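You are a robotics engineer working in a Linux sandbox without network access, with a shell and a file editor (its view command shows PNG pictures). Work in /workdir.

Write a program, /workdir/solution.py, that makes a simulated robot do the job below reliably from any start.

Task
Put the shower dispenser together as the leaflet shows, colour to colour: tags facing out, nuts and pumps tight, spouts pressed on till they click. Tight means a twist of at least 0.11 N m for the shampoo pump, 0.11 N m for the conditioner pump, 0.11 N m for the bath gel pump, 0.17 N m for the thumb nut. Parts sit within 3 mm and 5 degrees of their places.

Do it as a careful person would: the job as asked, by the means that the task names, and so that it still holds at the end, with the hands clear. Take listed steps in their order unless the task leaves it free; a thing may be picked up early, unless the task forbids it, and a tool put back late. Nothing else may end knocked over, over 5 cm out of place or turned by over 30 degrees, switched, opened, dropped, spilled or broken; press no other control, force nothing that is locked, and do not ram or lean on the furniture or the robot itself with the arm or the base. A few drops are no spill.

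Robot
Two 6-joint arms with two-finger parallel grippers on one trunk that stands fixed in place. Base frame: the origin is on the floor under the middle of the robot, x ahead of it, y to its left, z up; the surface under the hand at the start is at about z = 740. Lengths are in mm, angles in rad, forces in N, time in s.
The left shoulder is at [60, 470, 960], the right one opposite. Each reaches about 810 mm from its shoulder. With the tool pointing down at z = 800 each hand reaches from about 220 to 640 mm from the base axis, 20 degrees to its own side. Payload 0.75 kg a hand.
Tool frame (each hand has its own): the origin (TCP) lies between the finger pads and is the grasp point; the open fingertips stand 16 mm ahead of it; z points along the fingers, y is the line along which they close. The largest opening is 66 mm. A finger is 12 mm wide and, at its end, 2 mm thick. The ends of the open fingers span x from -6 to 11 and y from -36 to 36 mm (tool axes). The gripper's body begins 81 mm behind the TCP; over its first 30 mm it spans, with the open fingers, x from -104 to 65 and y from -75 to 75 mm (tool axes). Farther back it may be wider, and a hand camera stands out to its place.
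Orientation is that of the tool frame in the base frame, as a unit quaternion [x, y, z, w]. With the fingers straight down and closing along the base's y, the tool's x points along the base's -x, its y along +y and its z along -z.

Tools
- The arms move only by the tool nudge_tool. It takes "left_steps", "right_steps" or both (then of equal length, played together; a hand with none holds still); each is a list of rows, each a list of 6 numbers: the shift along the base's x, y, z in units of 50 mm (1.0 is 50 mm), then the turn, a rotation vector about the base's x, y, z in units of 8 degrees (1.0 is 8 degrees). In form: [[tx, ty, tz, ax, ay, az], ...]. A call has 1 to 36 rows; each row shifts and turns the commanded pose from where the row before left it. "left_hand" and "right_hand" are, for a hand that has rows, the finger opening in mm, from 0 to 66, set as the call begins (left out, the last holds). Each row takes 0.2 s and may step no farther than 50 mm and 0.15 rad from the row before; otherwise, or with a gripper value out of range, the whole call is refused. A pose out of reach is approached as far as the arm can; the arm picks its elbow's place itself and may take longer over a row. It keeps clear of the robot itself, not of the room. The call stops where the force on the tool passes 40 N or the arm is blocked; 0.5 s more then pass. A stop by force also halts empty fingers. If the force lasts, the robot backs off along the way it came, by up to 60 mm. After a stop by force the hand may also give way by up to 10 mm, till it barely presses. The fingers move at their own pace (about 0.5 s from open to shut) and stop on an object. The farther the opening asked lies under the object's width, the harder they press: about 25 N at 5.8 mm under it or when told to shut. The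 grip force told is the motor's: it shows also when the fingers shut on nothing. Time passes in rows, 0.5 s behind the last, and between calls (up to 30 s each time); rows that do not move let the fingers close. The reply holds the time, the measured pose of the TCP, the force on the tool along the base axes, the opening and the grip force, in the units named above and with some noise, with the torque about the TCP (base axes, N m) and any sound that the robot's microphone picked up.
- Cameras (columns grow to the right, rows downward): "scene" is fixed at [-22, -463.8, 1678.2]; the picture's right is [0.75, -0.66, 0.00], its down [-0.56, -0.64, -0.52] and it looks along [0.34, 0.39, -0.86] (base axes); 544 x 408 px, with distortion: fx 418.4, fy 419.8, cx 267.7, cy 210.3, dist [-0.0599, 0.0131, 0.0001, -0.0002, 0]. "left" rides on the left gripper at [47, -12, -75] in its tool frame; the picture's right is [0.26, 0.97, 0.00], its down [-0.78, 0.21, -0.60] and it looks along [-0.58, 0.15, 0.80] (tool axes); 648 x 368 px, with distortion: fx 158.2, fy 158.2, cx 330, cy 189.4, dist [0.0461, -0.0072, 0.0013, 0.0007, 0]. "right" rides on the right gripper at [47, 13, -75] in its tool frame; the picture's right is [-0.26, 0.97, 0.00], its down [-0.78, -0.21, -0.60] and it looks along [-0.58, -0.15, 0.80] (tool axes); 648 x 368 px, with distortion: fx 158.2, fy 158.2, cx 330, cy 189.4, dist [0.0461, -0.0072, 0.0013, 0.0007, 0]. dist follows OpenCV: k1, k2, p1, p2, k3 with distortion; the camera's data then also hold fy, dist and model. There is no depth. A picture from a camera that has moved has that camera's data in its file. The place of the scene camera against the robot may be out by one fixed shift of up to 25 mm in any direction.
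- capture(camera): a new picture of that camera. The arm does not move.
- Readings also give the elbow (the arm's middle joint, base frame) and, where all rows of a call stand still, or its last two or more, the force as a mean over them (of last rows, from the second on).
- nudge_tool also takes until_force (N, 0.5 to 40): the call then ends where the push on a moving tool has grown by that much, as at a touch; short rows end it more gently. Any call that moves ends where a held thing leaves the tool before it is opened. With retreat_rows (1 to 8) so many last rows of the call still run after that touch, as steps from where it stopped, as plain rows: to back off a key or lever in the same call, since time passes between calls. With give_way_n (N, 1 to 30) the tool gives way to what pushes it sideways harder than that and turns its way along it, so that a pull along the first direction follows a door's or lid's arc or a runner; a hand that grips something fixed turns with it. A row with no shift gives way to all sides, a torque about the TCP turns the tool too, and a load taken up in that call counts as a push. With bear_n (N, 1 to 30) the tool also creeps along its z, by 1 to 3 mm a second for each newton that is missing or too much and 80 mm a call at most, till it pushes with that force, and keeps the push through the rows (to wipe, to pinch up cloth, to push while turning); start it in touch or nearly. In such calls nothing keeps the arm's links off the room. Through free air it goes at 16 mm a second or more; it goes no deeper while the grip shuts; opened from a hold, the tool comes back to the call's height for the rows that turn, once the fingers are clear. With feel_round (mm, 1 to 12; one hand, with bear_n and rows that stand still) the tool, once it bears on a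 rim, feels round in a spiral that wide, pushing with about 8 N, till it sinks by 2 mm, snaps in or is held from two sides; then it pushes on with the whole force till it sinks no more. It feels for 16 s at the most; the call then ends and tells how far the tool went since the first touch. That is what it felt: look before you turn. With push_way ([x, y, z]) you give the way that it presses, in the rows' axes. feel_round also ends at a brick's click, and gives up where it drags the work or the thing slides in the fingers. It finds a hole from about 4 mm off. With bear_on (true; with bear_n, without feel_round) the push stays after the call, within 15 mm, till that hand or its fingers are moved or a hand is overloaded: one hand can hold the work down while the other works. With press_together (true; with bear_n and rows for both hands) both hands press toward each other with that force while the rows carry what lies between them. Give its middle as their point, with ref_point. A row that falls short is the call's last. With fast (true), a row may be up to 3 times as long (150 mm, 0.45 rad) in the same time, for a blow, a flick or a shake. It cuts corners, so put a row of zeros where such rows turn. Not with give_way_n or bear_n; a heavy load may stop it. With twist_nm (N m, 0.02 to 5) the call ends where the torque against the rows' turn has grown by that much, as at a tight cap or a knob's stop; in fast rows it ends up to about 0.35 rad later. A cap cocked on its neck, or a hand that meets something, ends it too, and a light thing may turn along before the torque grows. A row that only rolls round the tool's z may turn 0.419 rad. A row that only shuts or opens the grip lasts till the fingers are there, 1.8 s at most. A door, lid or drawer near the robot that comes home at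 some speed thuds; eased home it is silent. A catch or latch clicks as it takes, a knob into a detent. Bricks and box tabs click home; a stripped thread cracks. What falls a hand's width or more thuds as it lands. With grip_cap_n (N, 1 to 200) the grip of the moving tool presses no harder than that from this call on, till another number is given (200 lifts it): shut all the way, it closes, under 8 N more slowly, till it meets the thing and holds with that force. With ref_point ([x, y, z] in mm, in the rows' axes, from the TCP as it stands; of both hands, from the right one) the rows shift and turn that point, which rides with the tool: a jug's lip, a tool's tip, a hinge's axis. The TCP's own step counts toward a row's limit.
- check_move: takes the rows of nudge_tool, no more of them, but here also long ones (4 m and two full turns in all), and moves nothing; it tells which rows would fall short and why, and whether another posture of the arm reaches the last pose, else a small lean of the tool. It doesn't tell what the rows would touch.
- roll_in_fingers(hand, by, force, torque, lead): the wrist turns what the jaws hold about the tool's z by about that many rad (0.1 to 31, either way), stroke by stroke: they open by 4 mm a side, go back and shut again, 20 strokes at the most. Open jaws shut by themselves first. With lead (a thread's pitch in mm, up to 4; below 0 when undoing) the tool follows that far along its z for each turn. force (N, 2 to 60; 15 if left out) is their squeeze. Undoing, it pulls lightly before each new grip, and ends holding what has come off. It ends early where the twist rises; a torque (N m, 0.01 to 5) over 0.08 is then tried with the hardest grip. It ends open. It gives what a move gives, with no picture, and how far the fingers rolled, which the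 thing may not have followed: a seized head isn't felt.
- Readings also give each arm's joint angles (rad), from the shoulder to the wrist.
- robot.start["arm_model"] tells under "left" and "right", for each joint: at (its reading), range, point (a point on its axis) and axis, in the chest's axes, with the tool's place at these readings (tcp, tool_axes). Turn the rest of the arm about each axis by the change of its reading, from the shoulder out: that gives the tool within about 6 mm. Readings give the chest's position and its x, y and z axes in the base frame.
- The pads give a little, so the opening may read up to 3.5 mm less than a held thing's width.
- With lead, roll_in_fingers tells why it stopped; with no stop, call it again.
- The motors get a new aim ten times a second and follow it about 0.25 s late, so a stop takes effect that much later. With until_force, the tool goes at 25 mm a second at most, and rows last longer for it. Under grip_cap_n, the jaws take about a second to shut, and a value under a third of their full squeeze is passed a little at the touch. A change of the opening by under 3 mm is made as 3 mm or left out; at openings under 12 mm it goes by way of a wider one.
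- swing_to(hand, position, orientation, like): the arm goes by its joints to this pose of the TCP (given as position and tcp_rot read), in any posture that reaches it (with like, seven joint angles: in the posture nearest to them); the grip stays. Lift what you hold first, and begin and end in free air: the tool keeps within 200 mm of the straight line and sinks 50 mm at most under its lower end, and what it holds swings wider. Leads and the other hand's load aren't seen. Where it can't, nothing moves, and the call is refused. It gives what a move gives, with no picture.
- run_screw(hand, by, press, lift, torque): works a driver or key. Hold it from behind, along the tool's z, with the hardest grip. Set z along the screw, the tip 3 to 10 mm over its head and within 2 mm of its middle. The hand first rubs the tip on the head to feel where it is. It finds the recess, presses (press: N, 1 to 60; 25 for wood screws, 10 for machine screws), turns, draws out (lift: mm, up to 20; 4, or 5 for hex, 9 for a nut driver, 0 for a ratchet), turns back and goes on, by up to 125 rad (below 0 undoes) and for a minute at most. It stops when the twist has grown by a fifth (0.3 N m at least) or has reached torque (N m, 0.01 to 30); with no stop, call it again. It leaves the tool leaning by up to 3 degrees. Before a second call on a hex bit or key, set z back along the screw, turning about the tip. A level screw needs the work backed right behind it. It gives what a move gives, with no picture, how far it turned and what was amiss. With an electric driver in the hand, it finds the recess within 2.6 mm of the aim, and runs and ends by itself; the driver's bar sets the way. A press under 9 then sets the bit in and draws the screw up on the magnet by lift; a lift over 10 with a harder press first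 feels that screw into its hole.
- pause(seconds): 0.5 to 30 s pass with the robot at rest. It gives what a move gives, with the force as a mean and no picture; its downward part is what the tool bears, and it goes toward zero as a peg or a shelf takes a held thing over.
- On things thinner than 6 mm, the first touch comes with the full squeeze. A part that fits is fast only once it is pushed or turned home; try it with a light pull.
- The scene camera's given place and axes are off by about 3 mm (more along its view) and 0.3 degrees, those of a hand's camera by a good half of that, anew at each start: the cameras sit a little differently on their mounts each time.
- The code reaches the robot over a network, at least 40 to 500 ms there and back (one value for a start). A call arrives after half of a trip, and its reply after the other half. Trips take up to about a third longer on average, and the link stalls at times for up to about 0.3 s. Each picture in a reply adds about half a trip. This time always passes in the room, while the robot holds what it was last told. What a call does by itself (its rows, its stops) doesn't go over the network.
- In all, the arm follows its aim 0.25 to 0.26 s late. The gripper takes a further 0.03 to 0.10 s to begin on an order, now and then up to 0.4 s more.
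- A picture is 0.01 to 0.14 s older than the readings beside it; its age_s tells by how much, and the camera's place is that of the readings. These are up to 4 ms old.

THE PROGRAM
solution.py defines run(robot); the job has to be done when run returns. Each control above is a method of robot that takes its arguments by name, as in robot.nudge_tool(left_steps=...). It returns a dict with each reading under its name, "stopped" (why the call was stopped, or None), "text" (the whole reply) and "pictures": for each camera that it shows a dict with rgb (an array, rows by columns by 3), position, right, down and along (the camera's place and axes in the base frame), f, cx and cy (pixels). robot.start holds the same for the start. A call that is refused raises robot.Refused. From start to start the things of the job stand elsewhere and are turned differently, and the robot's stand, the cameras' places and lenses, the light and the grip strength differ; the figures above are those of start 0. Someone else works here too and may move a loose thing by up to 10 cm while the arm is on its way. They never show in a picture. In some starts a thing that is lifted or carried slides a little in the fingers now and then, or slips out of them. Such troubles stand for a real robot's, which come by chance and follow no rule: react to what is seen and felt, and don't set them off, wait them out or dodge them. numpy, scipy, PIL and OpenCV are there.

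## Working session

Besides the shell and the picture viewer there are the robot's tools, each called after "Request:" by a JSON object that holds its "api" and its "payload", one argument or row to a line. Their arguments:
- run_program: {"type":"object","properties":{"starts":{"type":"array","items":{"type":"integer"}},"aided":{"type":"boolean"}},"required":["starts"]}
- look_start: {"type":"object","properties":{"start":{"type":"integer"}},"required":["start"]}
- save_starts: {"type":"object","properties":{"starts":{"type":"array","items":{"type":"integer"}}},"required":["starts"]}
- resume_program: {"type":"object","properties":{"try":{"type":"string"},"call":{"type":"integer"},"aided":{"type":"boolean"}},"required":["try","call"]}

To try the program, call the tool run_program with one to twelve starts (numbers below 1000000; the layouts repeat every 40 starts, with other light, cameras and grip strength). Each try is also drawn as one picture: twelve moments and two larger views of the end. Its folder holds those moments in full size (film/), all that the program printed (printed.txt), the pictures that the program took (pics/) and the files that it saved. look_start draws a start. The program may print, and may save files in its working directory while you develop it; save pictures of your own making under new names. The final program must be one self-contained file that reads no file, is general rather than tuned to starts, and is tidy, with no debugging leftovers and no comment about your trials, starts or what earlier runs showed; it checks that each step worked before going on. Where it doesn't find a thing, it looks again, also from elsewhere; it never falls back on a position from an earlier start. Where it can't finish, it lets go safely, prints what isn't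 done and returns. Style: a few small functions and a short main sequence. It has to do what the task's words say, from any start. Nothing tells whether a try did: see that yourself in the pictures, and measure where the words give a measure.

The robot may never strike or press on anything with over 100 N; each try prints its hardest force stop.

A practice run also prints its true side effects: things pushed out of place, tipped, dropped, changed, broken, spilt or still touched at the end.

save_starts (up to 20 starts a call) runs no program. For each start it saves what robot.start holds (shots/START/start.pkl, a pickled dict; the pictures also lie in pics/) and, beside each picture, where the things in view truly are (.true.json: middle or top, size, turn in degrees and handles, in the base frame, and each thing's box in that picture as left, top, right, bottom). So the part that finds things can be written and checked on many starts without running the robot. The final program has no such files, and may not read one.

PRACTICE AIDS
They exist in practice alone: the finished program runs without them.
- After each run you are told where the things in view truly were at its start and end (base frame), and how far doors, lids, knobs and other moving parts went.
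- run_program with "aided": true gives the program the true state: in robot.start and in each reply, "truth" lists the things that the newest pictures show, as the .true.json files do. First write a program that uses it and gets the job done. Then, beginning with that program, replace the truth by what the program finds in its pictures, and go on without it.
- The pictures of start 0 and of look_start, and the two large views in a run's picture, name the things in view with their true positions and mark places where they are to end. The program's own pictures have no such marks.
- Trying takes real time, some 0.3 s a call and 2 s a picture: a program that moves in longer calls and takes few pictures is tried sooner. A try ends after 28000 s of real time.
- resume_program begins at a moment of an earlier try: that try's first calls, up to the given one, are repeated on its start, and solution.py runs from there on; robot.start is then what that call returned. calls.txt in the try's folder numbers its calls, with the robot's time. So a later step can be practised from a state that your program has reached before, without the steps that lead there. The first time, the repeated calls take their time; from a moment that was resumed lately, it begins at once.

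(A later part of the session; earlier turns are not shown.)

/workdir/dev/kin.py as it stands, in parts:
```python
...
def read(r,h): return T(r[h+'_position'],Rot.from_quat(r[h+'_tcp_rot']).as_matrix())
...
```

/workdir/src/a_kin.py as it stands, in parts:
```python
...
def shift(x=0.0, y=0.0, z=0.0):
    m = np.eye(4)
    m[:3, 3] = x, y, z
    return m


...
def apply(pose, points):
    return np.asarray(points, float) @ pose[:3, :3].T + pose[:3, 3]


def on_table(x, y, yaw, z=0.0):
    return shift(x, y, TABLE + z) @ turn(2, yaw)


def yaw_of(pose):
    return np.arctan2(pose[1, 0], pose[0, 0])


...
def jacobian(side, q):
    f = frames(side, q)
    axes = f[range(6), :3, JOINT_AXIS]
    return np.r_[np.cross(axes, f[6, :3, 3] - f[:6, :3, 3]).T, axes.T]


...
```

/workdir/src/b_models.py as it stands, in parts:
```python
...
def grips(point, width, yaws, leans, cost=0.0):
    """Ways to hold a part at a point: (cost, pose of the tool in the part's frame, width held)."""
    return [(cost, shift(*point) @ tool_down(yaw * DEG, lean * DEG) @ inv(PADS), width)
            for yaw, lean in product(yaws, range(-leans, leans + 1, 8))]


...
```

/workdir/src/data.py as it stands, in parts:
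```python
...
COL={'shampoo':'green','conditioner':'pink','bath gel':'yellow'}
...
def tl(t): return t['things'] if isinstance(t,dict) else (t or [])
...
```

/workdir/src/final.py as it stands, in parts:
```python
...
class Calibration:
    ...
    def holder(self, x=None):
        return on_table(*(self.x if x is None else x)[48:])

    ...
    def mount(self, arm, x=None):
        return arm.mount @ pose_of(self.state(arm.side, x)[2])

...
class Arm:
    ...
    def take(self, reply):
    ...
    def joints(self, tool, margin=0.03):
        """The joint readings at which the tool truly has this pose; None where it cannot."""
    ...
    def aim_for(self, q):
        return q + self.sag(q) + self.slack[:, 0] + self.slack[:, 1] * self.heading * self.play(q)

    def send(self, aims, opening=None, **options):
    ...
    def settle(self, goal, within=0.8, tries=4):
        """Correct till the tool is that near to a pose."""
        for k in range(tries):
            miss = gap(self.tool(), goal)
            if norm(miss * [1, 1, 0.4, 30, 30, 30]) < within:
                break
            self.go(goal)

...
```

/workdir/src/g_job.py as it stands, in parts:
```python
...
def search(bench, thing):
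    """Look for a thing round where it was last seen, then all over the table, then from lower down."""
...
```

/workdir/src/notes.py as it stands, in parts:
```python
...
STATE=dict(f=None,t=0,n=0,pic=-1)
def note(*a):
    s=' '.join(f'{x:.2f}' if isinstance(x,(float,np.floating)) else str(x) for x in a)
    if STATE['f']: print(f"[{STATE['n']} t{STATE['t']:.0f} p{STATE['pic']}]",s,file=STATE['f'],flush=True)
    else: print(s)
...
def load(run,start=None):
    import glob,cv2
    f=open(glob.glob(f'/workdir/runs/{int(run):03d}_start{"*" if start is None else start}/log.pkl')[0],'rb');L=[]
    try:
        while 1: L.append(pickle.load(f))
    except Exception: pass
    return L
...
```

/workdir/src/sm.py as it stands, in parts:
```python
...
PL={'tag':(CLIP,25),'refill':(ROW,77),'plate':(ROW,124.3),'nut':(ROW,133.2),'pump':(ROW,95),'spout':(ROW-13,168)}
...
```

Request:
{"api": "run_program", "payload": {
  "starts": [40,42,84,46,48,90],
  "aided": true
}}

```text
start 40: the program ran to its end; ended at 1246 s after 673 calls; force stops 0; side effects: none; picture: runs/036_start40/film.png
truly, at the start (base frame, mm): dispenser holder middle [378.0, -17.0, 809.0], turned -34.0 degrees; shampoo refill middle [510.0, 406.0, 809.0], turned -137.0 degrees; shampoo tag middle [388.0, 427.0, 762.0], turned -95.0 degrees; conditioner refill middle [347.0, 161.0, 809.0], turned 35.0 degrees; conditioner tag middle [375.0, 271.0, 762.0], turned -95.0 degrees; bath gel refill middle [466.0, 233.0, 809.0], turned 118.0 degrees; bath gel tag middle [381.0, 349.0, 762.0], turned -95.0 degrees; lock plate middle [273.0, 373.0, 755.0], turned -77.0 degrees; shampoo pump middle [384.0, -379.0, 751.0], turned 116.0 degrees; shampoo spout middle [250.0, -351.0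, 750.0], turned -43.0 degrees; conditioner pump middle [236.0, -197.0, 751.0], turned -76.0 degrees; conditioner spout middle [465.0, -389.0, 750.0], turned 35.0 degrees; bath gel pump middle [548.0, -303.0, 751.0], turned -178.0 degrees; bath gel spout middle [401.0, -186.0, 750.0], turned -105.0 degrees; thumb nut middle [573.0, -294.0, 746.0], turned -131.0 degrees; thumb nut middle [329.0, -294.0, 746.0], turned 82.0 degrees
truly, at the end (base frame, mm): dispenser holder middle [378.0, -18.0, 809.0], turned -34.0 degrees; shampoo refill middle [319.0, 28.0, 817.0], turned -126.0 degrees; shampoo tag middle [290.0, -14.0, 765.0], turned -34.0 degrees; conditioner refill middle [381.0, -14.0, 817.0], turned 54.0 degrees; conditioner tag middle [352.0, -55.0, 765.0], turned -34.0 degrees; bath gel refill middle [443.0, -56.0, 817.0], turned -126.0 degrees; bath gel tag middle [415.0, -98.0, 765.0], turned -34.0 degrees; lock plate middle [380.0, -14.0, 864.0], turned 146.0 degrees; shampoo pump middle [319.0, 28.0, 835.0], turned -151.0 degrees; shampoo spout middle [312.0, 17.0, 908.0], turned -33.0 degrees; conditioner pump middle [381.0, -14.0, 835.0], turned -178.0 degrees; conditioner spout middle [374.0, -25.0, 908.0], turned -32.0 degrees; bath gel pump middle [443.0, -56.0, 835.0], turned 176.0 degrees; bath gel spout middle [436.0, -67.0, 908.0], turned -33.0 degrees; thumb nut middle [487.0, -86.0, 873.0], turned 127.0 degrees; thumb nut middle [275.0, 58.0, 873.0], turned -171.0 degrees

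start 42: the program ran to its end; ended at 1157 s after 561 calls; force stops 0; side effects: dp pump yellow is still touched; picture: runs/036_start42/film.png
truly, at the start (base frame, mm): dispenser holder middle [382.0, 5.0, 809.0], turned -101.0 degrees; shampoo refill middle [597.0, 69.0, 809.0], turned -163.0 degrees; shampoo tag middle [347.0, 398.0, 762.0], turned -78.0 degrees; conditioner refill middle [463.0, 492.0, 809.0], turned 117.0 degrees; conditioner tag middle [380.0, 245.0, 762.0], turned -78.0 degrees; bath gel refill middle [527.0, 331.0, 809.0], turned 145.0 degrees; bath gel tag middle [363.0, 322.0, 762.0], turned -78.0 degrees; lock plate middle [236.0, 309.0, 755.0], turned -89.0 degrees; shampoo pump middle [574.0, -332.0, 751.0], turned 14.0 degrees; shampoo spout middle [287.0, -232.0, 750.0], turned 1.0 degrees; conditioner pump middle [477.0, -370.0, 751.0], turned -100.0 degrees; conditioner spout middle [400.0, -319.0, 750.0], turned -42.0 degrees; bath gel pump middle [554.0, -136.0, 751.0], turned 71.0 degrees; bath gel spout middle [513.0, -55.0, 750.0], turned -74.0 degrees; thumb nut middle [240.0, -5.0, 746.0], turned 88.0 degrees; thumb nut middle [397.0, -253.0, 746.0], turned -177.0 degrees
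truly, at the end (base frame, mm): dispenser holder middle [388.0, -16.0, 809.0], turned -105.0 degrees; shampoo refill middle [412.0, 55.0, 817.0], turned 165.0 degrees; shampoo tag middle [369.0, 71.0, 767.0], turned -131.0 degrees; conditioner refill middle [393.0, -17.0, 817.0], turned -16.0 degrees; conditioner tag middle [344.0, -4.0, 765.0], turned -105.0 degrees; bath gel refill middle [374.0, -89.0, 817.0], turned -105.0 degrees; bath gel tag middle [326.0, -76.0, 765.0], turned -105.0 degrees; lock plate middle [393.0, -18.0, 864.0], turned 76.0 degrees; shampoo pump middle [412.0, 55.0, 835.0], turned 90.0 degrees; shampoo spout middle [287.0, -232.0, 750.0], turned 1.0 degrees; conditioner pump middle [393.0, -17.0, 835.0], turned 79.0 degrees; conditioner spout middle [400.0, -319.0, 750.0], turned -42.0 degrees; bath gel pump middle [229.0, -485.0, 1083.0], turned 73.0 degrees; bath gel spout middle [513.0, -55.0, 750.0], turned -74.0 degrees; thumb nut middle [361.0, -141.0, 873.0], turned -55.0 degrees; thumb nut middle [426.0, 107.0, 873.0], turned -93.0 degrees
Stopped: no hand can move the bath gel pump. Not done: bath gel pump, shampoo spout, conditioner spout, bath gel spout

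start 84: the program ran to its end; ended at 362 s after 177 calls; force stops 0; side effects: none; picture: runs/036_start84/film.png
truly, at the start (base frame, mm): dispenser holder middle [432.0, 88.0, 809.0], turned -91.0 degrees; shampoo refill middle [621.0, 317.0, 809.0], turned -97.0 degrees; shampoo tag middle [457.0, 495.0, 762.0], turned -104.0 degrees; conditioner refill middle [314.0, 86.0, 809.0], turned 107.0 degrees; conditioner tag middle [418.0, 344.0, 762.0], turned -104.0 degrees; bath gel refill middle [529.0, 469.0, 809.0], turned -180.0 degrees; bath gel tag middle [437.0, 419.0, 762.0], turned -104.0 degrees; lock plate middle [326.0, 403.0, 755.0], turned -90.0 degrees; shampoo pump middle [634.0, 112.0, 751.0], turned -61.0 degrees; shampoo spout middle [415.0, -359.0, 750.0], turned -119.0 degrees; conditioner pump middle [554.0, -25.0, 751.0], turned 173.0 degrees; conditioner spout middle [340.0, -339.0, 750.0], turned 137.0 degrees; bath gel pump middle [349.0, -232.0, 760.0], turned -98.0 degrees; bath gel spout middle [403.0, -254.0, 750.0], turned 25.0 degrees; thumb nut middle [434.0, -139.0, 746.0], turned -93.0 degrees; thumb nut middle [351.0, -95.0, 746.0], turned 170.0 degrees
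truly, at the end (base frame, mm): dispenser holder middle [432.0, 88.0, 809.0], turned -91.0 degrees; shampoo refill middle [621.0, 317.0, 809.0], turned -97.0 degrees; shampoo tag middle [454.0, 495.0, 762.0], turned -105.0 degrees; conditioner refill middle [314.0, 86.0, 809.0], turned 107.0 degrees; conditioner tag middle [359.0, 92.0, 742.0], turned -91.0 degrees; bath gel refill middle [529.0, 469.0, 809.0], turned -180.0 degrees; bath gel tag middle [384.0, 14.0, 765.0], turned -91.0 degrees; lock plate middle [326.0, 403.0, 755.0], turned -90.0 degrees; shampoo pump middle [634.0, 112.0, 751.0], turned -61.0 degrees; shampoo spout middle [415.0, -359.0, 750.0], turned -119.0 degrees; conditioner pump middle [554.0, -25.0, 751.0], turned 173.0 degrees; conditioner spout middle [340.0, -339.0, 750.0], turned 137.0 degrees; bath gel pump middle [349.0, -232.0, 760.0], turned -98.0 degrees; bath gel spout middle [403.0, -254.0, 750.0], turned 25.0 degrees; thumb nut middle [434.0, -139.0, 746.0], turned -93.0 degrees; thumb nut middle [351.0, -95.0, 746.0], turned 170.0 degrees
Stopped: no hand can move the conditioner tag. Not done: shampoo tag, conditioner tag, shampoo refill, conditioner refill, bath gel refill, lock plate, thumb nut, thumb nut, shampoo pump, conditioner pump, bath gel pump, shampoo spout, conditioner spout, bath gel spout

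start 46: the program ran to its end; ended at 300 s after 194 calls; force stops 0; side effects: dp bottle yellow is still touched; picture: runs/036_start46/film.png
truly, at the start (base frame, mm): dispenser holder middle [489.0, -42.0, 809.0], turned -82.0 degrees; shampoo refill middle [544.0, 252.0, 809.0], turned 44.0 degrees; shampoo tag middle [439.0, 319.0, 762.0], turned -97.0 degrees; conditioner refill middle [582.0, 372.0, 809.0], turned 53.0 degrees; conditioner tag middle [418.0, 164.0, 762.0], turned -97.0 degrees; bath gel refill middle [461.0, 468.0, 809.0], turned -77.0 degrees; bath gel tag middle [429.0, 241.0, 762.0], turned -97.0 degrees; lock plate middle [347.0, 250.0, 755.0], turned -88.0 degrees; shampoo pump middle [614.0, -318.0, 751.0], turned -37.0 degrees; shampoo spout middle [383.0, -452.0, 750.0], turned 57.0 degrees; conditioner pump middle [280.0, -107.0, 749.0], turned 83.0 degrees; conditioner spout middle [297.0, -305.0, 750.0], turned 13.0 degrees; bath gel pump middle [355.0, -314.0, 751.0], turned 45.0 degrees; bath gel spout middle [557.0, -455.0, 750.0], turned 80.0 degrees; thumb nut middle [363.0, -248.0, 746.0], turned -57.0 degrees; thumb nut middle [699.0, -221.0, 746.0], turned -105.0 degrees
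truly, at the end (base frame, mm): dispenser holder middle [489.0, -42.0, 809.0], turned -82.0 degrees; shampoo refill middle [544.0, 252.0, 809.0], turned 44.0 degrees; shampoo tag middle [433.0, 25.0, 765.0], turned -83.0 degrees; conditioner refill middle [582.0, 372.0, 809.0], turned 53.0 degrees; conditioner tag middle [443.0, -48.0, 765.0], turned -83.0 degrees; bath gel refill middle [311.0, 504.0, 1044.0], turned -92.0 degrees; bath gel tag middle [454.0, -124.0, 765.0], turned -82.0 degrees; lock plate middle [347.0, 250.0, 755.0], turned -88.0 degrees; shampoo pump middle [614.0, -318.0, 751.0], turned -37.0 degrees; shampoo spout middle [383.0, -452.0, 750.0], turned 57.0 degrees; conditioner pump middle [280.0, -107.0, 749.0], turned 83.0 degrees; conditioner spout middle [297.0, -305.0, 750.0], turned 13.0 degrees; bath gel pump middle [355.0, -314.0, 751.0], turned 45.0 degrees; bath gel spout middle [557.0, -455.0, 750.0], turned 80.0 degrees; thumb nut middle [363.0, -248.0, 746.0], turned -57.0 degrees; thumb nut middle [699.0, -221.0, 746.0], turned -105.0 degrees
Stopped: the bath gel refill does not go in. Not done: shampoo refill, conditioner refill, bath gel refill, lock plate, thumb nut, thumb nut, shampoo pump, conditioner pump, bath gel pump, shampoo spout, conditioner spout, bath gel spout

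start 48: the program ran to its end; ended at 662 s after 386 calls; force stops 0; side effects: dp pump green is still touched; picture: runs/036_start48/film.png
truly, at the start (base frame, mm): dispenser holder middle [384.0, 23.0, 809.0], turned -84.0 degrees; shampoo refill middle [457.0, 230.0, 809.0], turned -109.0 degrees; shampoo tag middle [361.0, 415.0, 762.0], turned -82.0 degrees; conditioner refill middle [525.0, 108.0, 809.0], turned -120.0 degrees; conditioner tag middle [382.0, 260.0, 762.0], turned -82.0 degrees; bath gel refill middle [485.0, 483.0, 809.0], turned -113.0 degrees; bath gel tag middle [372.0, 338.0, 762.0], turned -82.0 degrees; lock plate middle [251.0, 359.0, 755.0], turned -98.0 degrees; shampoo pump middle [220.0, -81.0, 751.0], turned 154.0 degrees; shampoo spout middle [519.0, -392.0, 750.0], turned -72.0 degrees; conditioner pump middle [509.0, 0.0, 751.0], turned 71.0 degrees; conditioner spout middle [237.0, -392.0, 750.0], turned 36.0 degrees; bath gel pump middle [600.0, -105.0, 751.0], turned -114.0 degrees; bath gel spout middle [339.0, -236.0, 750.0], turned -9.0 degrees; thumb nut middle [265.0, 97.0, 746.0], turned -45.0 degrees; thumb nut middle [242.0, -1.0, 746.0], turned -115.0 degrees
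truly, at the end (base frame, mm): dispenser holder middle [383.0, 23.0, 809.0], turned -84.0 degrees; shampoo refill middle [381.0, 98.0, 817.0], turned -174.0 degrees; shampoo tag middle [330.0, 93.0, 765.0], turned -84.0 degrees; conditioner refill middle [387.0, 24.0, 817.0], turned -174.0 degrees; conditioner tag middle [337.0, 19.0, 765.0], turned -84.0 degrees; bath gel refill middle [396.0, -50.0, 817.0], turned -174.0 degrees; bath gel tag middle [346.0, -57.0, 765.0], turned -84.0 degrees; lock plate middle [388.0, 25.0, 864.0], turned -84.0 degrees; shampoo pump middle [307.0, 510.0, 1054.0], turned -85.0 degrees; shampoo spout middle [519.0, -392.0, 750.0], turned -72.0 degrees; conditioner pump middle [509.0, 0.0, 751.0], turned 71.0 degrees; conditioner spout middle [237.0, -392.0, 750.0], turned 36.0 degrees; bath gel pump middle [600.0, -105.0, 751.0], turned -114.0 degrees; bath gel spout middle [339.0, -236.0, 750.0], turned -9.0 degrees; thumb nut middle [374.0, 151.0, 873.0], turned -44.0 degrees; thumb nut middle [402.0, -103.0, 873.0], turned -106.0 degrees
Stopped: no hand can move the shampoo pump. Not done: shampoo pump, conditioner pump, bath gel pump, shampoo spout, conditioner spout, bath gel spout

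start 90: the program ran to its end; ended at 788 s after 455 calls; force stops 0; side effects: dp pump pink is still touched; picture: runs/036_start90/film.png
truly, at the start (base frame, mm): dispenser holder middle [383.0, 18.0, 809.0], turned -87.0 degrees; shampoo refill middle [473.0, 230.0, 809.0], turned 138.0 degrees; shampoo tag middle [389.0, 451.0, 762.0], turned -100.0 degrees; conditioner refill middle [466.0, 348.0, 809.0], turned 146.0 degrees; conditioner tag middle [361.0, 298.0, 762.0], turned -100.0 degrees; bath gel refill middle [646.0, 404.0, 809.0], turned -157.0 degrees; bath gel tag middle [375.0, 375.0, 762.0], turned -100.0 degrees; lock plate middle [268.0, 324.0, 755.0], turned -94.0 degrees; shampoo pump middle [510.0, 20.0, 751.0], turned -162.0 degrees; shampoo spout middle [490.0, -137.0, 750.0], turned 20.0 degrees; conditioner pump middle [593.0, 32.0, 751.0], turned -48.0 degrees; conditioner spout middle [244.0, -80.0, 750.0], turned 21.0 degrees; bath gel pump middle [429.0, -398.0, 751.0], turned 31.0 degrees; bath gel spout middle [568.0, -36.0, 750.0], turned -58.0 degrees; thumb nut middle [494.0, -34.0, 746.0], turned 157.0 degrees; thumb nut middle [356.0, -200.0, 746.0], turned 161.0 degrees
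truly, at the end (base frame, mm): dispenser holder middle [371.0, 21.0, 809.0], turned -87.0 degrees; shampoo refill middle [371.0, 97.0, 817.0], turned 93.0 degrees; shampoo tag middle [321.0, 94.0, 765.0], turned -87.0 degrees; conditioner refill middle [376.0, 22.0, 817.0], turned 93.0 degrees; bath gel refill middle [381.0, -53.0, 817.0], turned 94.0 degrees; lock plate middle [376.0, 21.0, 864.0], turned 93.0 degrees; shampoo pump middle [510.0, 20.0, 751.0], turned -162.0 degrees; shampoo spout middle [490.0, -137.0, 750.0], turned 20.0 degrees; conditioner pump middle [374.0, 21.0, 889.0], turned 87.0 degrees; conditioner spout middle [244.0, -80.0, 750.0], turned 21.0 degrees; bath gel pump middle [429.0, -398.0, 751.0], turned 31.0 degrees; bath gel spout middle [568.0, -36.0, 750.0], turned -58.0 degrees; thumb nut middle [383.0, -106.0, 873.0], turned 94.0 degrees; thumb nut middle [369.0, 150.0, 873.0], turned 81.0 degrees; tag stand middle [380.0, 374.0, 747.0], turned -100.0 degrees; plate rest middle [268.0, 324.0, 746.0], turned -94.0 degrees
Stopped: the conditioner pump does not go in. Not done: shampoo pump, conditioner pump, bath gel pump, shampoo spout, conditioner spout, bath gel spout
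```

```bash
cd /workdir/src; python3 sm.py 36
```

```text
#40/0 t1246 n674 stirs 13
     conditioner refill: [145 t224 p44]  in row 6 (left hand): the held thing left the tool
     shampoo pump: [439 t792 p75] the fingers did not shut as they should
     shampoo pump: [447 t814 p76] the fingers did not shut as they should
     conditioner pump: [555 t1048 p88] the conditioner pump does not go down
     conditioner pump: [556 t1050 p88] no hand can move the conditioner pump
#42/2 t1157 n562 stirs 20 4 missing stag(-4,5,2;-26,56) H(6,-21;-4)
     shampoo tag: [110 t205 p38] the shampoo tag does not go down
     shampoo tag: [117 t218 p39] the shampoo tag does not go down
     shampoo tag: [126 t233 p40] the shampoo tag does not go down
     lock plate: [233 t426 p59] the lock plate does not go down
     thumb nut: [310 t593 p65] the thumb nut is not between the fingers
     thumb nut: [314 t598 p66] the holder is not where it was
     conditioner pump: [475 t973 p79] the conditioner pump does not go in
     conditioner pump: [476 t975 p79] no hand can move the conditioner pump
     bath gel pump: [540 t1108 p84] the bath gel pump does not go in
     bath gel pump: [541 t1110 p84] no hand can move the bath gel pump
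     bath gel pump: [558 t1146 p85] the bath gel pump does not go in
     bath gel pump: [559 t1148 p85] no hand can move the bath gel pump
     >> Stopped: no hand can move the bath gel pump. Not done: bath gel pump, shampoo spout, condi
#46/6 t300 n195 stirs 5 12 missing
     bath gel refill: [157 t238 p45] the bath gel refill does not go down
     bath gel refill: [167 t252 p46] the bath gel refill does not go down
     bath gel refill: [178 t267 p47] the bath gel refill does not go down
     bath gel refill: [192 t293 p48] the bath gel refill does not go in
     >> Stopped: the bath gel refill does not go in. Not done: shampoo refill, conditioner refill,
#48/8 t662 n387 stirs 13 6 missing
     shampoo pump: [365 t617 p66] the shampoo pump does not go in
     shampoo pump: [366 t619 p66] no hand can move the shampoo pump
     shampoo pump: [383 t651 p67] the shampoo pump does not go in
     shampoo pump: [384 t653 p67] no hand can move the shampoo pump
     >> Stopped: no hand can move the shampoo pump. Not done: shampoo pump, conditioner pump, bath
#84/4 t362 n178 stirs 1 14 missing
     conditioner tag: [102 t197 p36] the conditioner tag does not sit right
     conditioner tag: [134 t267 p51] the conditioner tag does not stay where it is seen
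     conditioner tag: [166 t336 p66] the conditioner tag does not stay where it is seen
     conditioner tag: [174 t353 p69] no hand can move the conditioner tag
     >> Stopped: no hand can move the conditioner tag. Not done: shampoo tag, conditioner tag, sha
#90/10 t788 n456 stirs 35 6 missing H(-12,3;0)
     conditioner tag: [100 t161 p33] the conditioner tag does not go down
     conditioner tag: [114 t185 p34] the conditioner tag does not go down
     conditioner tag: [125 t199 p35] the conditioner tag does not go down
     thumb nut: [272 t428 p61] the thumb nut does not go in
     thumb nut: [290 t465 p63] the holder is not where it was
     conditioner pump: [404 t702 p71] the fingers did not shut as they should
     conditioner pump: [433 t750 p74] the conditioner pump does not go in
     conditioner pump: [434 t752 p74] no hand can move the conditioner pump
     conditioner pump: [454 t786 p75] the conditioner pump does not go in
     >> Stopped: the conditioner pump does not go in. Not done: shampoo pump, conditioner pump, ba
```

```bash
cd /workdir/src; cat > tr.py <<'E'
# tr.py RUN START a b [name]: notes between calls a and b, with the part's true offset from its place
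from sm import *
run,s,a,b=map(int,sys.argv[1:5]);L=notes.load(run,s);N=open(f'/workdir/runs/{run:03d}_start{s}/notes.txt').read().split('\n');name=None;H=None;last=None;HH={}
o=int(N[0][1:].split()[0]) if 'real' in N[0] else 0
for k,l in enumerate(L):
    for t in tl(l['r'].get('truth')):
        if t['name']=='dispenser holder': H=on_table(*t['centre'][:2],t['yaw']*DEG)
    HH[k+o]=H
for l in N:
    if not l.startswith('['): continue
    n=int(l[1:].split()[0])
    if '=====' in l: name=l.split('===== ')[1].split(' real')[0]
    if a<=n<=b and not re.search(r'\] (ink|learn|settle|STOPPED)' if '-a' not in sys.argv else 'xxx',l):
        nm=sys.argv[5] if len(sys.argv)>5 and sys.argv[5]!='-a' else name;x=''
        c=[t for t in tl(L[n-o]['r'].get('truth')) if t['name']==nm]
        if c and HH[n] is not None:
            k=nm.split()[-1];p=nm[:-len(k)-1];t=max(c,key=lambda t:t['centre'][2]);e=apply(inv(HH[n]),t['centre']);e-=(BAY[COL[p]] if p in COL else 0 if p=='lock' else np.sign(e[0])*POST,*PL[k])
            x=f"<{e[0]:.0f} {e[1]:.0f} {e[2]:.0f} y{(t['yaw']-yaw_of(HH[n])/DEG+180)%360-180:.0f} t{t['tilt']}>"
        l=re.sub(r'(\d\.\d)\d(?=[\d\s.e+-]*\])',r'\1',l);print(re.sub(r'\[ ','[',re.sub(r' +',' ',re.sub(r' t\d+ ',' ',l)))[:150],x if x!=last else '');last=x
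E
python3 tr.py 36 46 138 168; python3 tr.py 36 42 96 128; python3 tr.py 36 90 84 130
```

```text
[138 p41] placed TRUE [0.9 0.2 0. ] yaw -1 tilt 0 <1 0 0 y-1 t0>
[139 p42] seat shampoo tag 0.67 55 [0.3 0.2 0.0 0.2 0.1 -0.0] TRUE [0.9 0.2 0. ] yaw -1 tilt 0 
[139 p42] ===== bath gel refill real 164 <-584 38 -8 y5 t0>
[139 p42] chose bath gel refill left 5.68 24 [501.4 -112.8 748. ] 48.00 
[141 p43] locate bath gel refill 0.89 102 [1.0 0.9 0.3 -0.0 -0.0 -1.4] TRUE [2.3 -1.7 2.6] yaw -91 tilt 0 
[145 p43] grasp 24 21.60 32.90 [0.3 0.6 -0.3 0.0 0.1 0.2] <-585 39 -8 y-1 t0>
[147 p44] in hand bath gel refill 0.92 60 [-5.7 -0.1 2.6 -0.0 -0.3 0.6] <-585 35 38 y-1 t1>
[149 p45] in hand bath gel refill 0.81 52 [-0.5 0.0 -0.1 -0.2 0.0 -0.6] <2 -2 52 y82 t0>
[149 p45] hover TRUE [1.9 0.5 4.6] yaw -98 tilt 0 
[155 p45] ledge 20.00 1.50 [0.2 0.1 15.5 0.2 -0.4 -0.7 ] <-1 -0 20 y82 t1>
[156 p45] down [2.2 -3.2 14.7 -1.2 -1.4 -0.3] <3 1 20 y82 t2>
[157 p45] TROUBLE the bath gel refill does not go down <1 0 19 y82 t2>
[158 p45] chose bath gel refill left 2.18 23.10 [501.1 -112.6 748. ] 48.29 <-1 -3 54 y81 t2>
[160 p46] in hand bath gel refill 0.73 52 [0.0 -0.0 0.2 0.2 -1.3 1.0] <-1 2 48 y83 t1>
[160 p46] hover TRUE [2.6 0.1 5.4] yaw -97 tilt 1 
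[165 p46] ledge 20.00 1.50 [0.2 0.3 15.4 0.3 -0.2 -0.2] <0 -1 20 y83 t0>
[166 p46] down [2.2 -1.8 14.2 -1.3 -1.2 -0.1] <1 0 19 y83 t1>
[167 p46] TROUBLE the bath gel refill does not go down <1 1 19 y84 t1>
[168 p46] chose bath gel refill left 2.38 22.80 [501.1 -112.4 748. ] 49.65 <0 -1 59 y83 t0>
[96 p35] locate shampoo tag 0.98 58 [0.2 0.3 -0.6 -0.4 -0.2 -0.4] TRUE [0.2 0.8 -2. ] yaw -179 tilt 0 <-304 -63 -3 y23 t0>
[96 p35] chose shampoo tag left 1.74 5 [349.2 85.1 748. ] 8.00 
[98 p36] locate shampoo tag 1.00 53 [2.1 0.5 -0.0 0.0 -0.0 1.2] TRUE [1.1 -1.2 -1.9] yaw -1 tilt 0 
[102 p36] grasp 5 3.40 33.30 [-0.0 0.3 0.4 -0.2 0.0 0.1] <-305 -62 -3 y23 t1>
[104 p37] in hand shampoo tag 0.98 64 [0.2 0.9 2.4 -4.0 -8.2 0.7] <-305 -63 40 y23 t1>
[106 p38] in hand shampoo tag 0.92 61 [-0.1 0. -0.0 0.3 -0.0 -0.2] <2 -2 46 y1 t9>
[106 p38] hover TRUE [-1.6 -1.4 1.1] yaw 1 tilt 9 
[108 p38] ledge 14.00 1.50 [0.8 1.6 10. 0.4 -0.1 -0.1] <-3 -0 11 y1 t10>
[109 p38] down [0.9 -1.6 6. -0.4 -0.4 -0.1 ] <-1 1 8 y1 t15>
[110 p38] TROUBLE the shampoo tag does not go down <0 1 6 y0 t18>
[111 p38] chose shampoo tag left 1.17 4.90 [350.5 85.2 748. ] 16.72 <-1 0 50 y0 t18>
[113 p39] in hand shampoo tag 0.89 59 [-4.0 0.8 3.5 -1.8 11.6 -0.5] <-2 -1 44 y0 t19>
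[113 p39] hover TRUE [-3.9 -2.3 5.8] yaw 1 tilt 19 
[115 p39] ledge 14.00 1.50 [-1. 0.4 8.1 0.2 0.0 -0.2] <-5 -2 13 y0 t9>
[116 p39] down [0.7 -1.2 6.1 -0.3 -0.4 0.1] <-4 -1 11 y1 t9>
[117 p39] TROUBLE the shampoo tag does not go down <-3 1 10 y0 t11>
[118 p39] chose shampoo tag left 1.37 4.90 [350.7 85.1 748. ] 7.16 <-3 2 54 y-1 t11>
[120 p40] in hand shampoo tag 0.83 57 [0.1 0.1 0.0 0.0 0.3 0.4] <-5 -2 43 y0 t12>
[120 p40] hover TRUE [-5.8 -2.3 5.4] yaw 1 tilt 12 
[124 p40] ledge 14.00 1.50 [-0.3 0.3 7.7 0.2 0.1 -0.0] <-5 -2 13 y0 t12>
[125 p40] down [1.2 -1.3 5.2 -0.4 -0.3 0.2] <-4 0 11 y1 t13>
[126 p40] TROUBLE the shampoo tag does not go down <-3 2 9 y0 t13>
[127 p40] chose shampoo tag left 1.31 4.90 [350.8 85.0 748. ] 6.92 <-3 2 54 y0 t13>
[84 p31] grasp 5 3.40 33.50 [-0.0 2.0 -0.1 -0.2 -0.0 0.0] <-280 44 -3 y-13 t1>
[86 p32] in hand conditioner tag 0.64 49 [-0.2 0.2 -0.4 0.1 0.2 0.0] <-279 41 40 y-13 t1>
[88 p33] in hand conditioner tag 0.91 73 [0.4 -0.0 -0.0 0.1 0.2 -0.4] <-0 0 46 y0 t1>
[88 p33] hover TRUE [-0.2 -0.4 -1.5] yaw -0 tilt 1 
[94 p33] ledge 14.00 1.50 [1.5 -1.1 18.5 -0.4 -0.4 -0.1] <1 2 14 y-1 t1>
[95 p33] ledge 14.00 2.50 [2.5 -2.4 18.5 -0.5 -0.3 0.0] <3 3 14 y-1 t1>
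[96 p33] ledge 14.00 3.50 [2.0 -2.3 18.5 -0.6 -0.4 -0.2] 
[97 p33] ledge 14.00 4.50 [2.4 -1.6 18.5 -0.4 -0.7 -0.0] <2 4 14 y-1 t1>
[98 p33] ledge 14.00 6 [-1.0 0.2 7.6 0.4 0.2 -0.1] <-0 0 3 y-1 t1>
[99 p33] down [0.4 -1.5 4.4 0.1 -0.0 -0.1] <1 0 0 y-1 t1>
[100 p33] TROUBLE the conditioner tag does not go down <1 0 0 y-1 t0>
[101 p33] chose conditioner tag left 0.52 4.90 [335.2 12.4 748. ] 0.61 <-0 -1 43 y-1 t1>
[103 p34] in hand conditioner tag 0.91 74 [0.4 -0.4 0.5 -0.2 0.3 -0.0] <-1 1 37 y-1 t0>
[103 p34] hover TRUE [-0.1 0.2 -4.6] yaw -1 tilt 0 
[109 p34] ledge 14.00 1.50 [1.9 -1.3 17.8 -0.2 -0.3 -0.0] <2 3 14 y-1 t0>
[110 p34] ledge 14.00 2.50 [1.1 -1.0 18.0 -0.4 -0.3 -0.0] <2 2 14 y-1 t1>
[111 p34] ledge 14.00 3.50 [1.9 -1.6 17.9 -0.3 -0.5 -0.0] <2 3 14 y-1 t1>
[112 p34] ledge 14.00 4.50 [-1.8 0.5 8.3 0.6 0.1 -0.0] <-0 -1 4 y-1 t1>
[113 p34] down [1.0 -0.9 3.9 0.0 0.1 -0.0] <1 0 0 y-1 t0>
[114 p34] TROUBLE the conditioner tag does not go down 
[115 p34] chose conditioner tag left 0.53 4.90 [335.2 12.4 748. ] 0.81 <1 -1 45 y-1 t0>
[117 p35] in hand conditioner tag 0.95 77 [0.1 -0.0 0.0 -0.2 0.2 0.0] <-0 2 38 y-1 t1>
[117 p35] hover TRUE [0.5 0.6 -4.5] yaw -1 tilt 1 
[123 p35] ledge 14.00 1.50 [-1.3 1.0 10.0 0.3 0.2 0.2 ] <-0 0 6 y-1 t0>
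[124 p35] down [-0.4 0.1 3.5 0.0 0.1 0.1] <-0 0 0 y-1 t0>
[125 p35] TROUBLE the conditioner tag does not go down <1 0 0 y-1 t0>
[126 p35] chose conditioner tag left 0.54 4.90 [335.2 12.4 748. ] 1.07 <-0 -1 44 y-1 t0>
[128 p36] in hand conditioner tag 0.94 76 [0.0 0.0 -0. -0.0 0.0 -0. ] <-0 1 40 y-1 t0>
[128 p36] hover TRUE [0.4 0. -4.5] yaw -1 tilt 0 
```

```bash
cd /workdir/src; python3 tr.py 36 48 340 384; echo;  python3 tr.py 36 90 395 434; echo; python3 tr.py 36 42 450 476; python3 tr.py 36 42 515 541;
```

```text
[344 p64] grasp 33 32.00 32.60 [-0.0 0.5 -1.1 -0.1 0.0 -0.0] <161 -178 -83 y-123 t83>
[346 p65] in hand shampoo pump 0.79 115 [3.4 -0.5 1.0 0.0 -0.3 0.1] <161 -177 -31 y-123 t83>
[348 p66] in hand shampoo pump 0.65 100 [0.0 -0.1 -0.1 0.1 -1.7 0.3] <-0 -1 140 y-180 t3>
[348 p66] hover TRUE [-1. 1.6 -3.3] yaw 90 tilt 3 
[354 p66] ledge 116.00 1.50 [1.1 0.6 110.7 -0.1 -0.1 0.5] <0 2 113 y-180 t1>
[360 p66] ledge 7.50 1.50 [2.6 -1.7 11.3 -0.7 -1.0 -0.4] <3 3 14 y179 t1>
[361 p66] ledge 7.50 2.50 [2.8 -2.0 10.9 -0.4 -1.0 -0.4] <3 3 14 y179 t2>
[362 p66] ledge 7.50 3.50 [3.4 -1.7 11.0 -0.4 -0.9 -0.3] <3 3 14 y179 t3>
[363 p66] ledge 7.50 4.50 [3.0 -1.4 10.5 -0.4 -0.8 0.0] <2 -0 14 y179 t5>
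[364 p66] ledge 7.50 6 [2.5 -1.5 10.4 -0.5 -0.7 0.0] 
[365 p66] ledge 7.50 None [3.7 -2.3 10.3 -0.3 -0.8 -0.0] <3 1 14 y179 t5>
[365 p66] TROUBLE the shampoo pump does not go in 
[366 p66] TROUBLE no hand can move the shampoo pump <5 2 58 y-180 t5>
[367 p66] chose shampoo pump left 1.60 33.50 [378.0 96.1 878. ] 42.14 <5 3 104 y-180 t4>
[369 p67] in hand shampoo pump 0.59 91 [-0.0 0.0 0.1 0.1 -1.7 0.3] <1 -4 141 y-180 t6>
[369 p67] hover TRUE [-1.4 -2.1 -2.3] yaw 90 tilt 6 
[373 p67] ledge 116.00 1.50 [0.2 0.0 109.6 0.0 -0.0 0.2] <1 -3 114 y-180 t5>
[378 p67] ledge 7.50 1.50 [1.8 -1.0 10.3 -0.6 -0.9 -0.2] <3 1 14 y-180 t2>
[379 p67] ledge 7.50 2.50 [2.4 -2.3 10.3 -0.6 -1.0 -0.1] <4 1 15 y-180 t2>
[380 p67] ledge 7.50 3.50 [3.5 -2.1 10.6 -0.6 -0.8 -0.1] <4 2 14 y-180 t2>
[381 p67] ledge 7.50 4.50 [4.2 -1.9 10.5 -0.6 -0.7 0.3] <3 3 14 y-180 t2>
[382 p67] ledge 7.50 6 [4.1 -1.5 10.1 -0.6 -0.8 -0.1] 
[383 p67] ledge 7.50 None [4.4 -1.7 10.2 -0.6 -0.9 0.2] <3 4 14 y-180 t2>
[383 p67] TROUBLE the shampoo pump does not go in 
[384 p67] TROUBLE no hand can move the shampoo pump <6 5 60 y-179 t1>

[396 p70] stroke 0.22 True 22.90 [-0.3 0.7 -1.5 0.2 -0.0] [-0.07, 0.13, -0.1]  <-1 0 -0 y-179 t0>
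[397 p70] screwed 6.05 TRUE [-0.5 0.3 -0.5] yaw -179 tilt 0 
[398 p70] ===== conditioner pump real 541 <1 217 -84 y39 t83>
[398 p70] chose conditioner pump right 9.03 6 [376.3 16.4 878. ] 56.00 
[400 p71] locate conditioner pump 0.95 166 [2.6 -3.2 0.6 -0.5 0.6 0.0] TRUE [-6.2 2.4 -1.8] yaw 90 tilt 83 
[404 p71] grasp 6 13.70 33.50 [-0.7 -1.3 0.9 -0.0 -0.5 -0.3] <1 218 -83 y39 t84>
[404 p71] TROUBLE the fingers did not shut as they should 
[406 p71] chose conditioner pump right 8.96 6 [376.3 16.4 878. ] 56.00 <1 218 -84 y39 t83>
[408 p72] locate conditioner pump 0.95 166 [0.9 -0.1 0.3 -0.9 1.2 0.6] TRUE [-6.2 2.9 -1.1] yaw 90 tilt 83 
[412 p72] grasp 6 6.30 32.70 [-1.4 0.2 0.3 -0.2 -0.4 -0.3] <-3 218 -83 y40 t83>
[414 p73] in hand conditioner pump 0.56 18 [0.8 0.0 0.4 -0.0 0.6 -0.2 ] <-1 217 -36 y40 t83>
[416 p74] in hand conditioner pump 0.75 24 [-0.1 0.1 0.1 -0.0 0.6 -0.1] <-1 -3 135 y-180 t3>
[416 p74] hover TRUE [0.3 -1.2 -7. ] yaw 91 tilt 3 
[422 p74] ledge 116.00 1.50 [-0.8 -1.7 110.6 0.3 0.4 -0.9] <2 -2 109 y-180 t4>
[428 p74] ledge 7.50 1.50 [1.5 0.7 14.1 0.4 -1.1 0.0] <-1 -1 13 y-180 t5>
[429 p74] ledge 7.50 2.50 [1.4 -0.7 14.7 0.9 -0.8 -0.5] <1 -1 14 y-180 t5>
[430 p74] ledge 7.50 3.50 [1.3 -0.2 14.5 0.7 -0.7 -0.4 ] <0 -1 13 y-180 t5>
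[431 p74] ledge 7.50 4.50 [0.8 -0.6 14.6 0.8 -0.6 -0.4] <1 -1 14 y179 t5>
[432 p74] ledge 7.50 6 [1.1 -0.3 14.3 0.6 -0.7 -0.5 ] <1 -1 13 y178 t5>
[433 p74] ledge 7.50 None [1.9 0.4 14.2 0.9 -0.7 -0.5] <0 -0 13 y176 t5>
[433 p74] TROUBLE the conditioner pump does not go in 
[434 p74] TROUBLE no hand can move the conditioner pump <0 -1 59 y175 t5>

[450 p76] ===== conditioner pump real 728 <319 173 -84 y5 t83>
[450 p76] chose conditioner pump right 5.03 33 [392.9 -19.9 878. ] 72.00 
[453 p77] locate conditioner pump 0.96 213 [-0.0 -1.8 0.3 0.1 1.1 -0.3] TRUE [-0.7 5.8 -2.7] yaw 91 tilt 83 
[457 p77] grasp 33 32.00 33.10 [-0.6 -0.3 0.7 -0.1 0.3 -0.0] <319 173 -83 y5 t83>
[459 p78] in hand conditioner pump 0.83 173 [-0.3 0.2 -0.0 0.0 -0.4 -0.0] <318 173 -30 y5 t83>
[461 p79] in hand conditioner pump 0.66 140 [-0.0 -0.1 0.1 0.0 0.0 0.2] <2 1 144 y-179 t1>
[461 p79] hover TRUE [0.5 1.8 -1.7] yaw 91 tilt 1 
[467 p79] ledge 116.00 1.50 [-0.0 -0.6 108.2 -0.0 -0.4 -0.1] <1 3 113 y-179 t0>
[470 p79] ledge 7.50 1.50 [0.7 0.0 9.3 0.5 -0.6 -0.1] <-1 2 14 y-179 t0>
[471 p79] ledge 7.50 2.50 [0.3 0.5 9.4 0.7 -0.8 -0.1] <-2 2 14 y-179 t1>
[472 p79] ledge 7.50 3.50 [0.1 -0.0 9.3 0.6 -0.6 -0.2 ] <-1 2 14 y-179 t1>
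[473 p79] ledge 7.50 4.50 [0.4 0.3 9.3 0.8 -0.6 -0.0] <-2 2 14 y-179 t1>
[474 p79] ledge 7.50 6 [0.6 1.0 9.8 0.8 -0.8 -0.1] 
[475 p79] ledge 7.50 None [0.5 1.3 9.8 0.5 -0.6 -0.0] <-3 2 14 y-179 t1>
[475 p79] TROUBLE the conditioner pump does not go in 
[476 p79] TROUBLE no hand can move the conditioner pump <-2 1 62 y-179 t1>
[521 p82] grasp 33 31.50 33.40 [-0.0 -0.4 0.9 0.0 0.0 -0.1] <-3 186 -84 y177 t83>
[523 p83] in hand bath gel pump 0.80 181 [-0.6 0.9 0.9 -0.0 -1.2 -0.0] <-3 187 -28 y177 t83>
[525 p84] in hand bath gel pump 0.55 120 [0.4 -0.1 -0.5 -0.0 1.3 0.4] <2 2 143 y150 t2>
[525 p84] holder unseen 0.00 0 0 
[525 p84] hover TRUE [0.4 4. 1.1] yaw 90 tilt 2 
[529 p84] ledge 116.00 1.50 [-0.3 -0.1 109.7 0.4 0.0 -0.1] <1 3 117 y151 t1>
[535 p84] ledge 7.50 1.50 [0.6 0.8 6.4 0.6 -0.2 0.0] <-2 3 14 y151 t1>
[536 p84] ledge 7.50 2.50 [-0.2 0.2 6.7 0.5 -0.2 -0.2] <-1 4 14 y150 t1>
[537 p84] ledge 7.50 3.50 [0.5 0.6 6.8 0.7 -0.2 -0.3 ] <-1 4 14 y150 t2>
[538 p84] ledge 7.50 4.50 [0.4 0.3 6.8 0.6 -0.2 -0.3] <-1 4 14 y150 t1>
[539 p84] ledge 7.50 6 [0.3 0.9 6.7 0.5 -0.1 -0.3 ] <-2 3 14 y150 t2>
[540 p84] ledge 7.50 None [0.4 0.4 5.8 0.7 -0.3 -0.2] <-1 0 13 y152 t5>
[540 p84] TROUBLE the bath gel pump does not go in 
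[541 p84] TROUBLE no hand can move the bath gel pump <0 1 60 y152 t4>
```

```bash
cd /workdir/src; mkdir -p ../old/v36 && cp *.py ../old/v36/; cat > replay.py <<'E'
# replay.py RUN START...: runs the program against the logged replies and keeps the inputs of the close looks
import sys,pickle,copy,os,notes,g_job,f_bench,cv2
from g_job import *
class Fake:
    Refused=RuntimeError
    def __init__(s,L,start): s.L=L;s.k=0;s.start=start;s.last=L[0]['r'];s.pic=-1
    def __getattr__(s,name):
        def call(**kw):
            s.k+=1;l=s.L[s.k];assert l['name']==name,(s.k,name);r=dict(l['r']);s.last=r
            if name=='capture': s.pic+=1;r['pictures']={c:{**p,'rgb':cv2.imdecode(p['rgb'],1)} for c,p in r['pictures'].items()}
            return r
        return call
E
ls ../runs/036_start40/pics | head -8; python3 - <<'E'
import json;print(open('/workdir/runs/036_start40/pics/'+sorted(__import__('os').listdir('/workdir/runs/036_start40/pics'))[0]).read()[:600])
E
```

```text
000_left.json
000_left.png
000_right.json
000_right.png
000_scene.json
000_scene.png
004_scene.json
004_scene.png
{"position": [301.6, 60.8, 1084.4], "right": [-0.2567, 0.9664, 0.0116], "down": [0.7782, 0.1996, 0.5954], "along": [0.5731, 0.1619, -0.8033], "f": 158.2, "cx": 330.0, "cy": 189.4, "fy": 158.2, "dist": [0.0461, -0.0072, 0.0013, 0.0007, 0], "model": "radial", "age_s": 0.019}
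```

```bash
cd /workdir/src; cat >> notes.py <<'E'
def where(robot,name):
    from a_kin import apply,inv
    T=robot.last.get('truth');T=T['things'] if isinstance(T,dict) else (T or [])
    return ' '.join(f"<{apply(inv(STATE['H']),t['centre']).round()} t{t['tilt']}>" for t in T if t['name']==name)
E
cat > hook1.py <<'E'
import g_job,notes
from g_job import *
old=g_job.pass_ledge
def pass_ledge(arm,tool0,ledge):
    if ledge>50: return old(arm,tool0,ledge)
    def rep(*a): note(*a,gap(tool0,arm.tool())[:3],notes.where(arm.robot,arm.held.name))
    J=jacobian(arm.side,arm.q)[:3];note('C',(J/STIFFNESS@J.T).ravel())
    def start(dx,dy):
        tool=shift(dx,dy,0)@tool0
        arm.go(shift(z=ledge + 7) @ tool, 15)
        arm.settle(shift(z=ledge + 6.5) @ tool, 0.7);rep('start',dx,dy)
        return tool
    tool=start(1,0)
    low=shift(z=ledge-0.5)@tool
    arm.go(low,3,push=2);rep('touch')
    for r,d,N in ((3.5,.35,2),):
        for a in np.arange(9)*np.pi/4:
            p=[arm.joints(shift(r*np.cos(b),r*np.sin(b))@low) for b in (a-.4,a)]
            arm.heading=np.sign(p[1]-p[0]);F=np.array([-d*np.sin(a),d*np.cos(a),-N])
            arm.send([arm.aim_for(p[1])+F@jacobian(arm.side,p[1])[:3]/STIFFNESS]);rep(r,d,N,np.array([r*np.cos(a),r*np.sin(a)]))
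    for dx,dy in ((0,0),(-2,3),(-2,-3),(-6,0)):
        tool=start(dx,dy)
        arm.go(shift(z=ledge-3)@tool,3,push=0);rep('touch')
        r=arm.robot.nudge_tool(**{arm.side+'_steps':[[0]*6]*2},bear_n=6,feel_round=6,push_way=[0,0,-1]);arm.take(r);rep('felt',r['text'].split('\n')[-2:],r['stopped'])
        arm.start_anew()
    raise SystemError
g_job.pass_ledge=pass_ledge
E
echo '{"ck":"/workdir/runs/036_start42/ck_450.pkl","hook":"hook1"}' > cfg.json
cat > replay.py <<'E'
# replay.py RUN START...: runs the program against the logged replies and keeps the inputs of the close looks
import sys,pickle,json,glob,notes,g_job,f_bench,cv2
from g_job import *
class Fake:
    Refused=RuntimeError
    def __init__(s,L,start): s.L=L;s.k=0;s.start=start;s.last=L[0]['r'];s.pic=-1
    def __getattr__(s,name):
        def call(**kw):
            s.k+=1;l=s.L[s.k];assert l['name']==name,(s.k,name);r=dict(l['r']);s.last=r
            if name=='capture': s.pic+=1;r['pictures']={c:{**p,'rgb':cv2.imdecode(p['rgb'],1)} for c,p in r['pictures'].items()}
            return r
        return call
g_job.checkpoint=lambda *a:None
sg=g_job.study_grip
def study_grip(bench,arm):
    prior=arm.in_hand;p=sg(bench,arm)
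    OUT.append(dict(pic=bench.robot.pic,name=arm.held.name,prior=prior,post=arm.in_hand,mount=bench.calibration.mount(arm),opening=arm.opening,tool=arm.tool(),holder=bench.calibration.holder(),H=notes.STATE.get('H')));return p
g_job.study_grip=study_grip
run=int(sys.argv[1])
for s in sys.argv[2:]:
    L=notes.load(run,s);d=f'/workdir/runs/{run:03d}_start{s}';st=dict(L[0]['r']);OUT=[];notes.STATE['f']=open('/tmp/rp'+s,'w')
    st['pictures']={c:{**json.load(open(f'{d}/pics/000_{c}.json')),'rgb':cv2.imread(f'{d}/pics/000_{c}.png')} for c in('left','right')}
    try: g_job.run(Fake(L,st))
    except Exception as e: print(s,'ended',repr(e))
    with open(d+'/grips.pkl','wb') as f:
        for o in OUT: pickle.dump(o,f)
    print(s,len(OUT))
E
cp replay.py notes.py ../old/v36/; cd ../old/v36; export OMP_NUM_THREADS=1 OPENBLAS_NUM_THREADS=1; nohup python3 replay.py 36 40 42 46 48 84 90 > /tmp/replay.txt 2>&1 &
```

```text
(no output)
```

Request:
{"api": "resume_program", "payload": {
  "try": "036_start42",
  "call": 450,
  "aided": true
}}

```text
start 42: the program ran to its end; ended at 1050 s after 53 calls; force stops 0; side effects: dp pump pink is still touched; picture: runs/037_start42/film.png
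truly, at the start (base frame, mm): dispenser holder middle [382.0, 5.0, 809.0], turned -101.0 degrees; shampoo refill middle [597.0, 69.0, 809.0], turned -163.0 degrees; shampoo tag middle [347.0, 398.0, 762.0], turned -78.0 degrees; conditioner refill middle [463.0, 492.0, 809.0], turned 117.0 degrees; conditioner tag middle [380.0, 245.0, 762.0], turned -78.0 degrees; bath gel refill middle [527.0, 331.0, 809.0], turned 145.0 degrees; bath gel tag middle [363.0, 322.0, 762.0], turned -78.0 degrees; lock plate middle [236.0, 309.0, 755.0], turned -89.0 degrees; shampoo pump middle [574.0, -332.0, 751.0], turned 14.0 degrees; shampoo spout middle [287.0, -232.0, 750.0], turned 1.0 degrees; conditioner pump middle [477.0, -370.0, 751.0], turned -100.0 degrees; conditioner spout middle [400.0, -319.0, 750.0], turned -42.0 degrees; bath gel pump middle [554.0, -136.0, 751.0], turned 71.0 degrees; bath gel spout middle [513.0, -55.0, 750.0], turned -74.0 degrees; thumb nut middle [240.0, -5.0, 746.0], turned 88.0 degrees; thumb nut middle [397.0, -253.0, 746.0], turned -177.0 degrees
truly, at the end (base frame, mm): dispenser holder middle [388.0, -16.0, 809.0], turned -105.0 degrees; shampoo refill middle [412.0, 55.0, 817.0], turned 165.0 degrees; shampoo tag middle [369.0, 71.0, 767.0], turned -131.0 degrees; conditioner refill middle [393.0, -16.0, 817.0], turned -14.0 degrees; conditioner tag middle [344.0, -4.0, 765.0], turned -105.0 degrees; bath gel refill middle [375.0, -90.0, 817.0], turned -105.0 degrees; bath gel tag middle [325.0, -77.0, 765.0], turned -105.0 degrees; lock plate middle [393.0, -18.0, 864.0], turned 76.0 degrees; shampoo pump middle [412.0, 55.0, 835.0], turned 90.0 degrees; shampoo spout middle [287.0, -232.0, 750.0], turned 1.0 degrees; conditioner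 pump middle [392.0, -15.0, 849.0], turned 79.0 degrees; conditioner spout middle [400.0, -319.0, 750.0], turned -42.0 degrees; bath gel pump middle [554.0, -136.0, 751.0], turned 71.0 degrees; bath gel spout middle [513.0, -55.0, 750.0], turned -74.0 degrees; thumb nut middle [361.0, -141.0, 873.0], turned -55.0 degrees; thumb nut middle [426.0, 107.0, 873.0], turned -93.0 degrees
```

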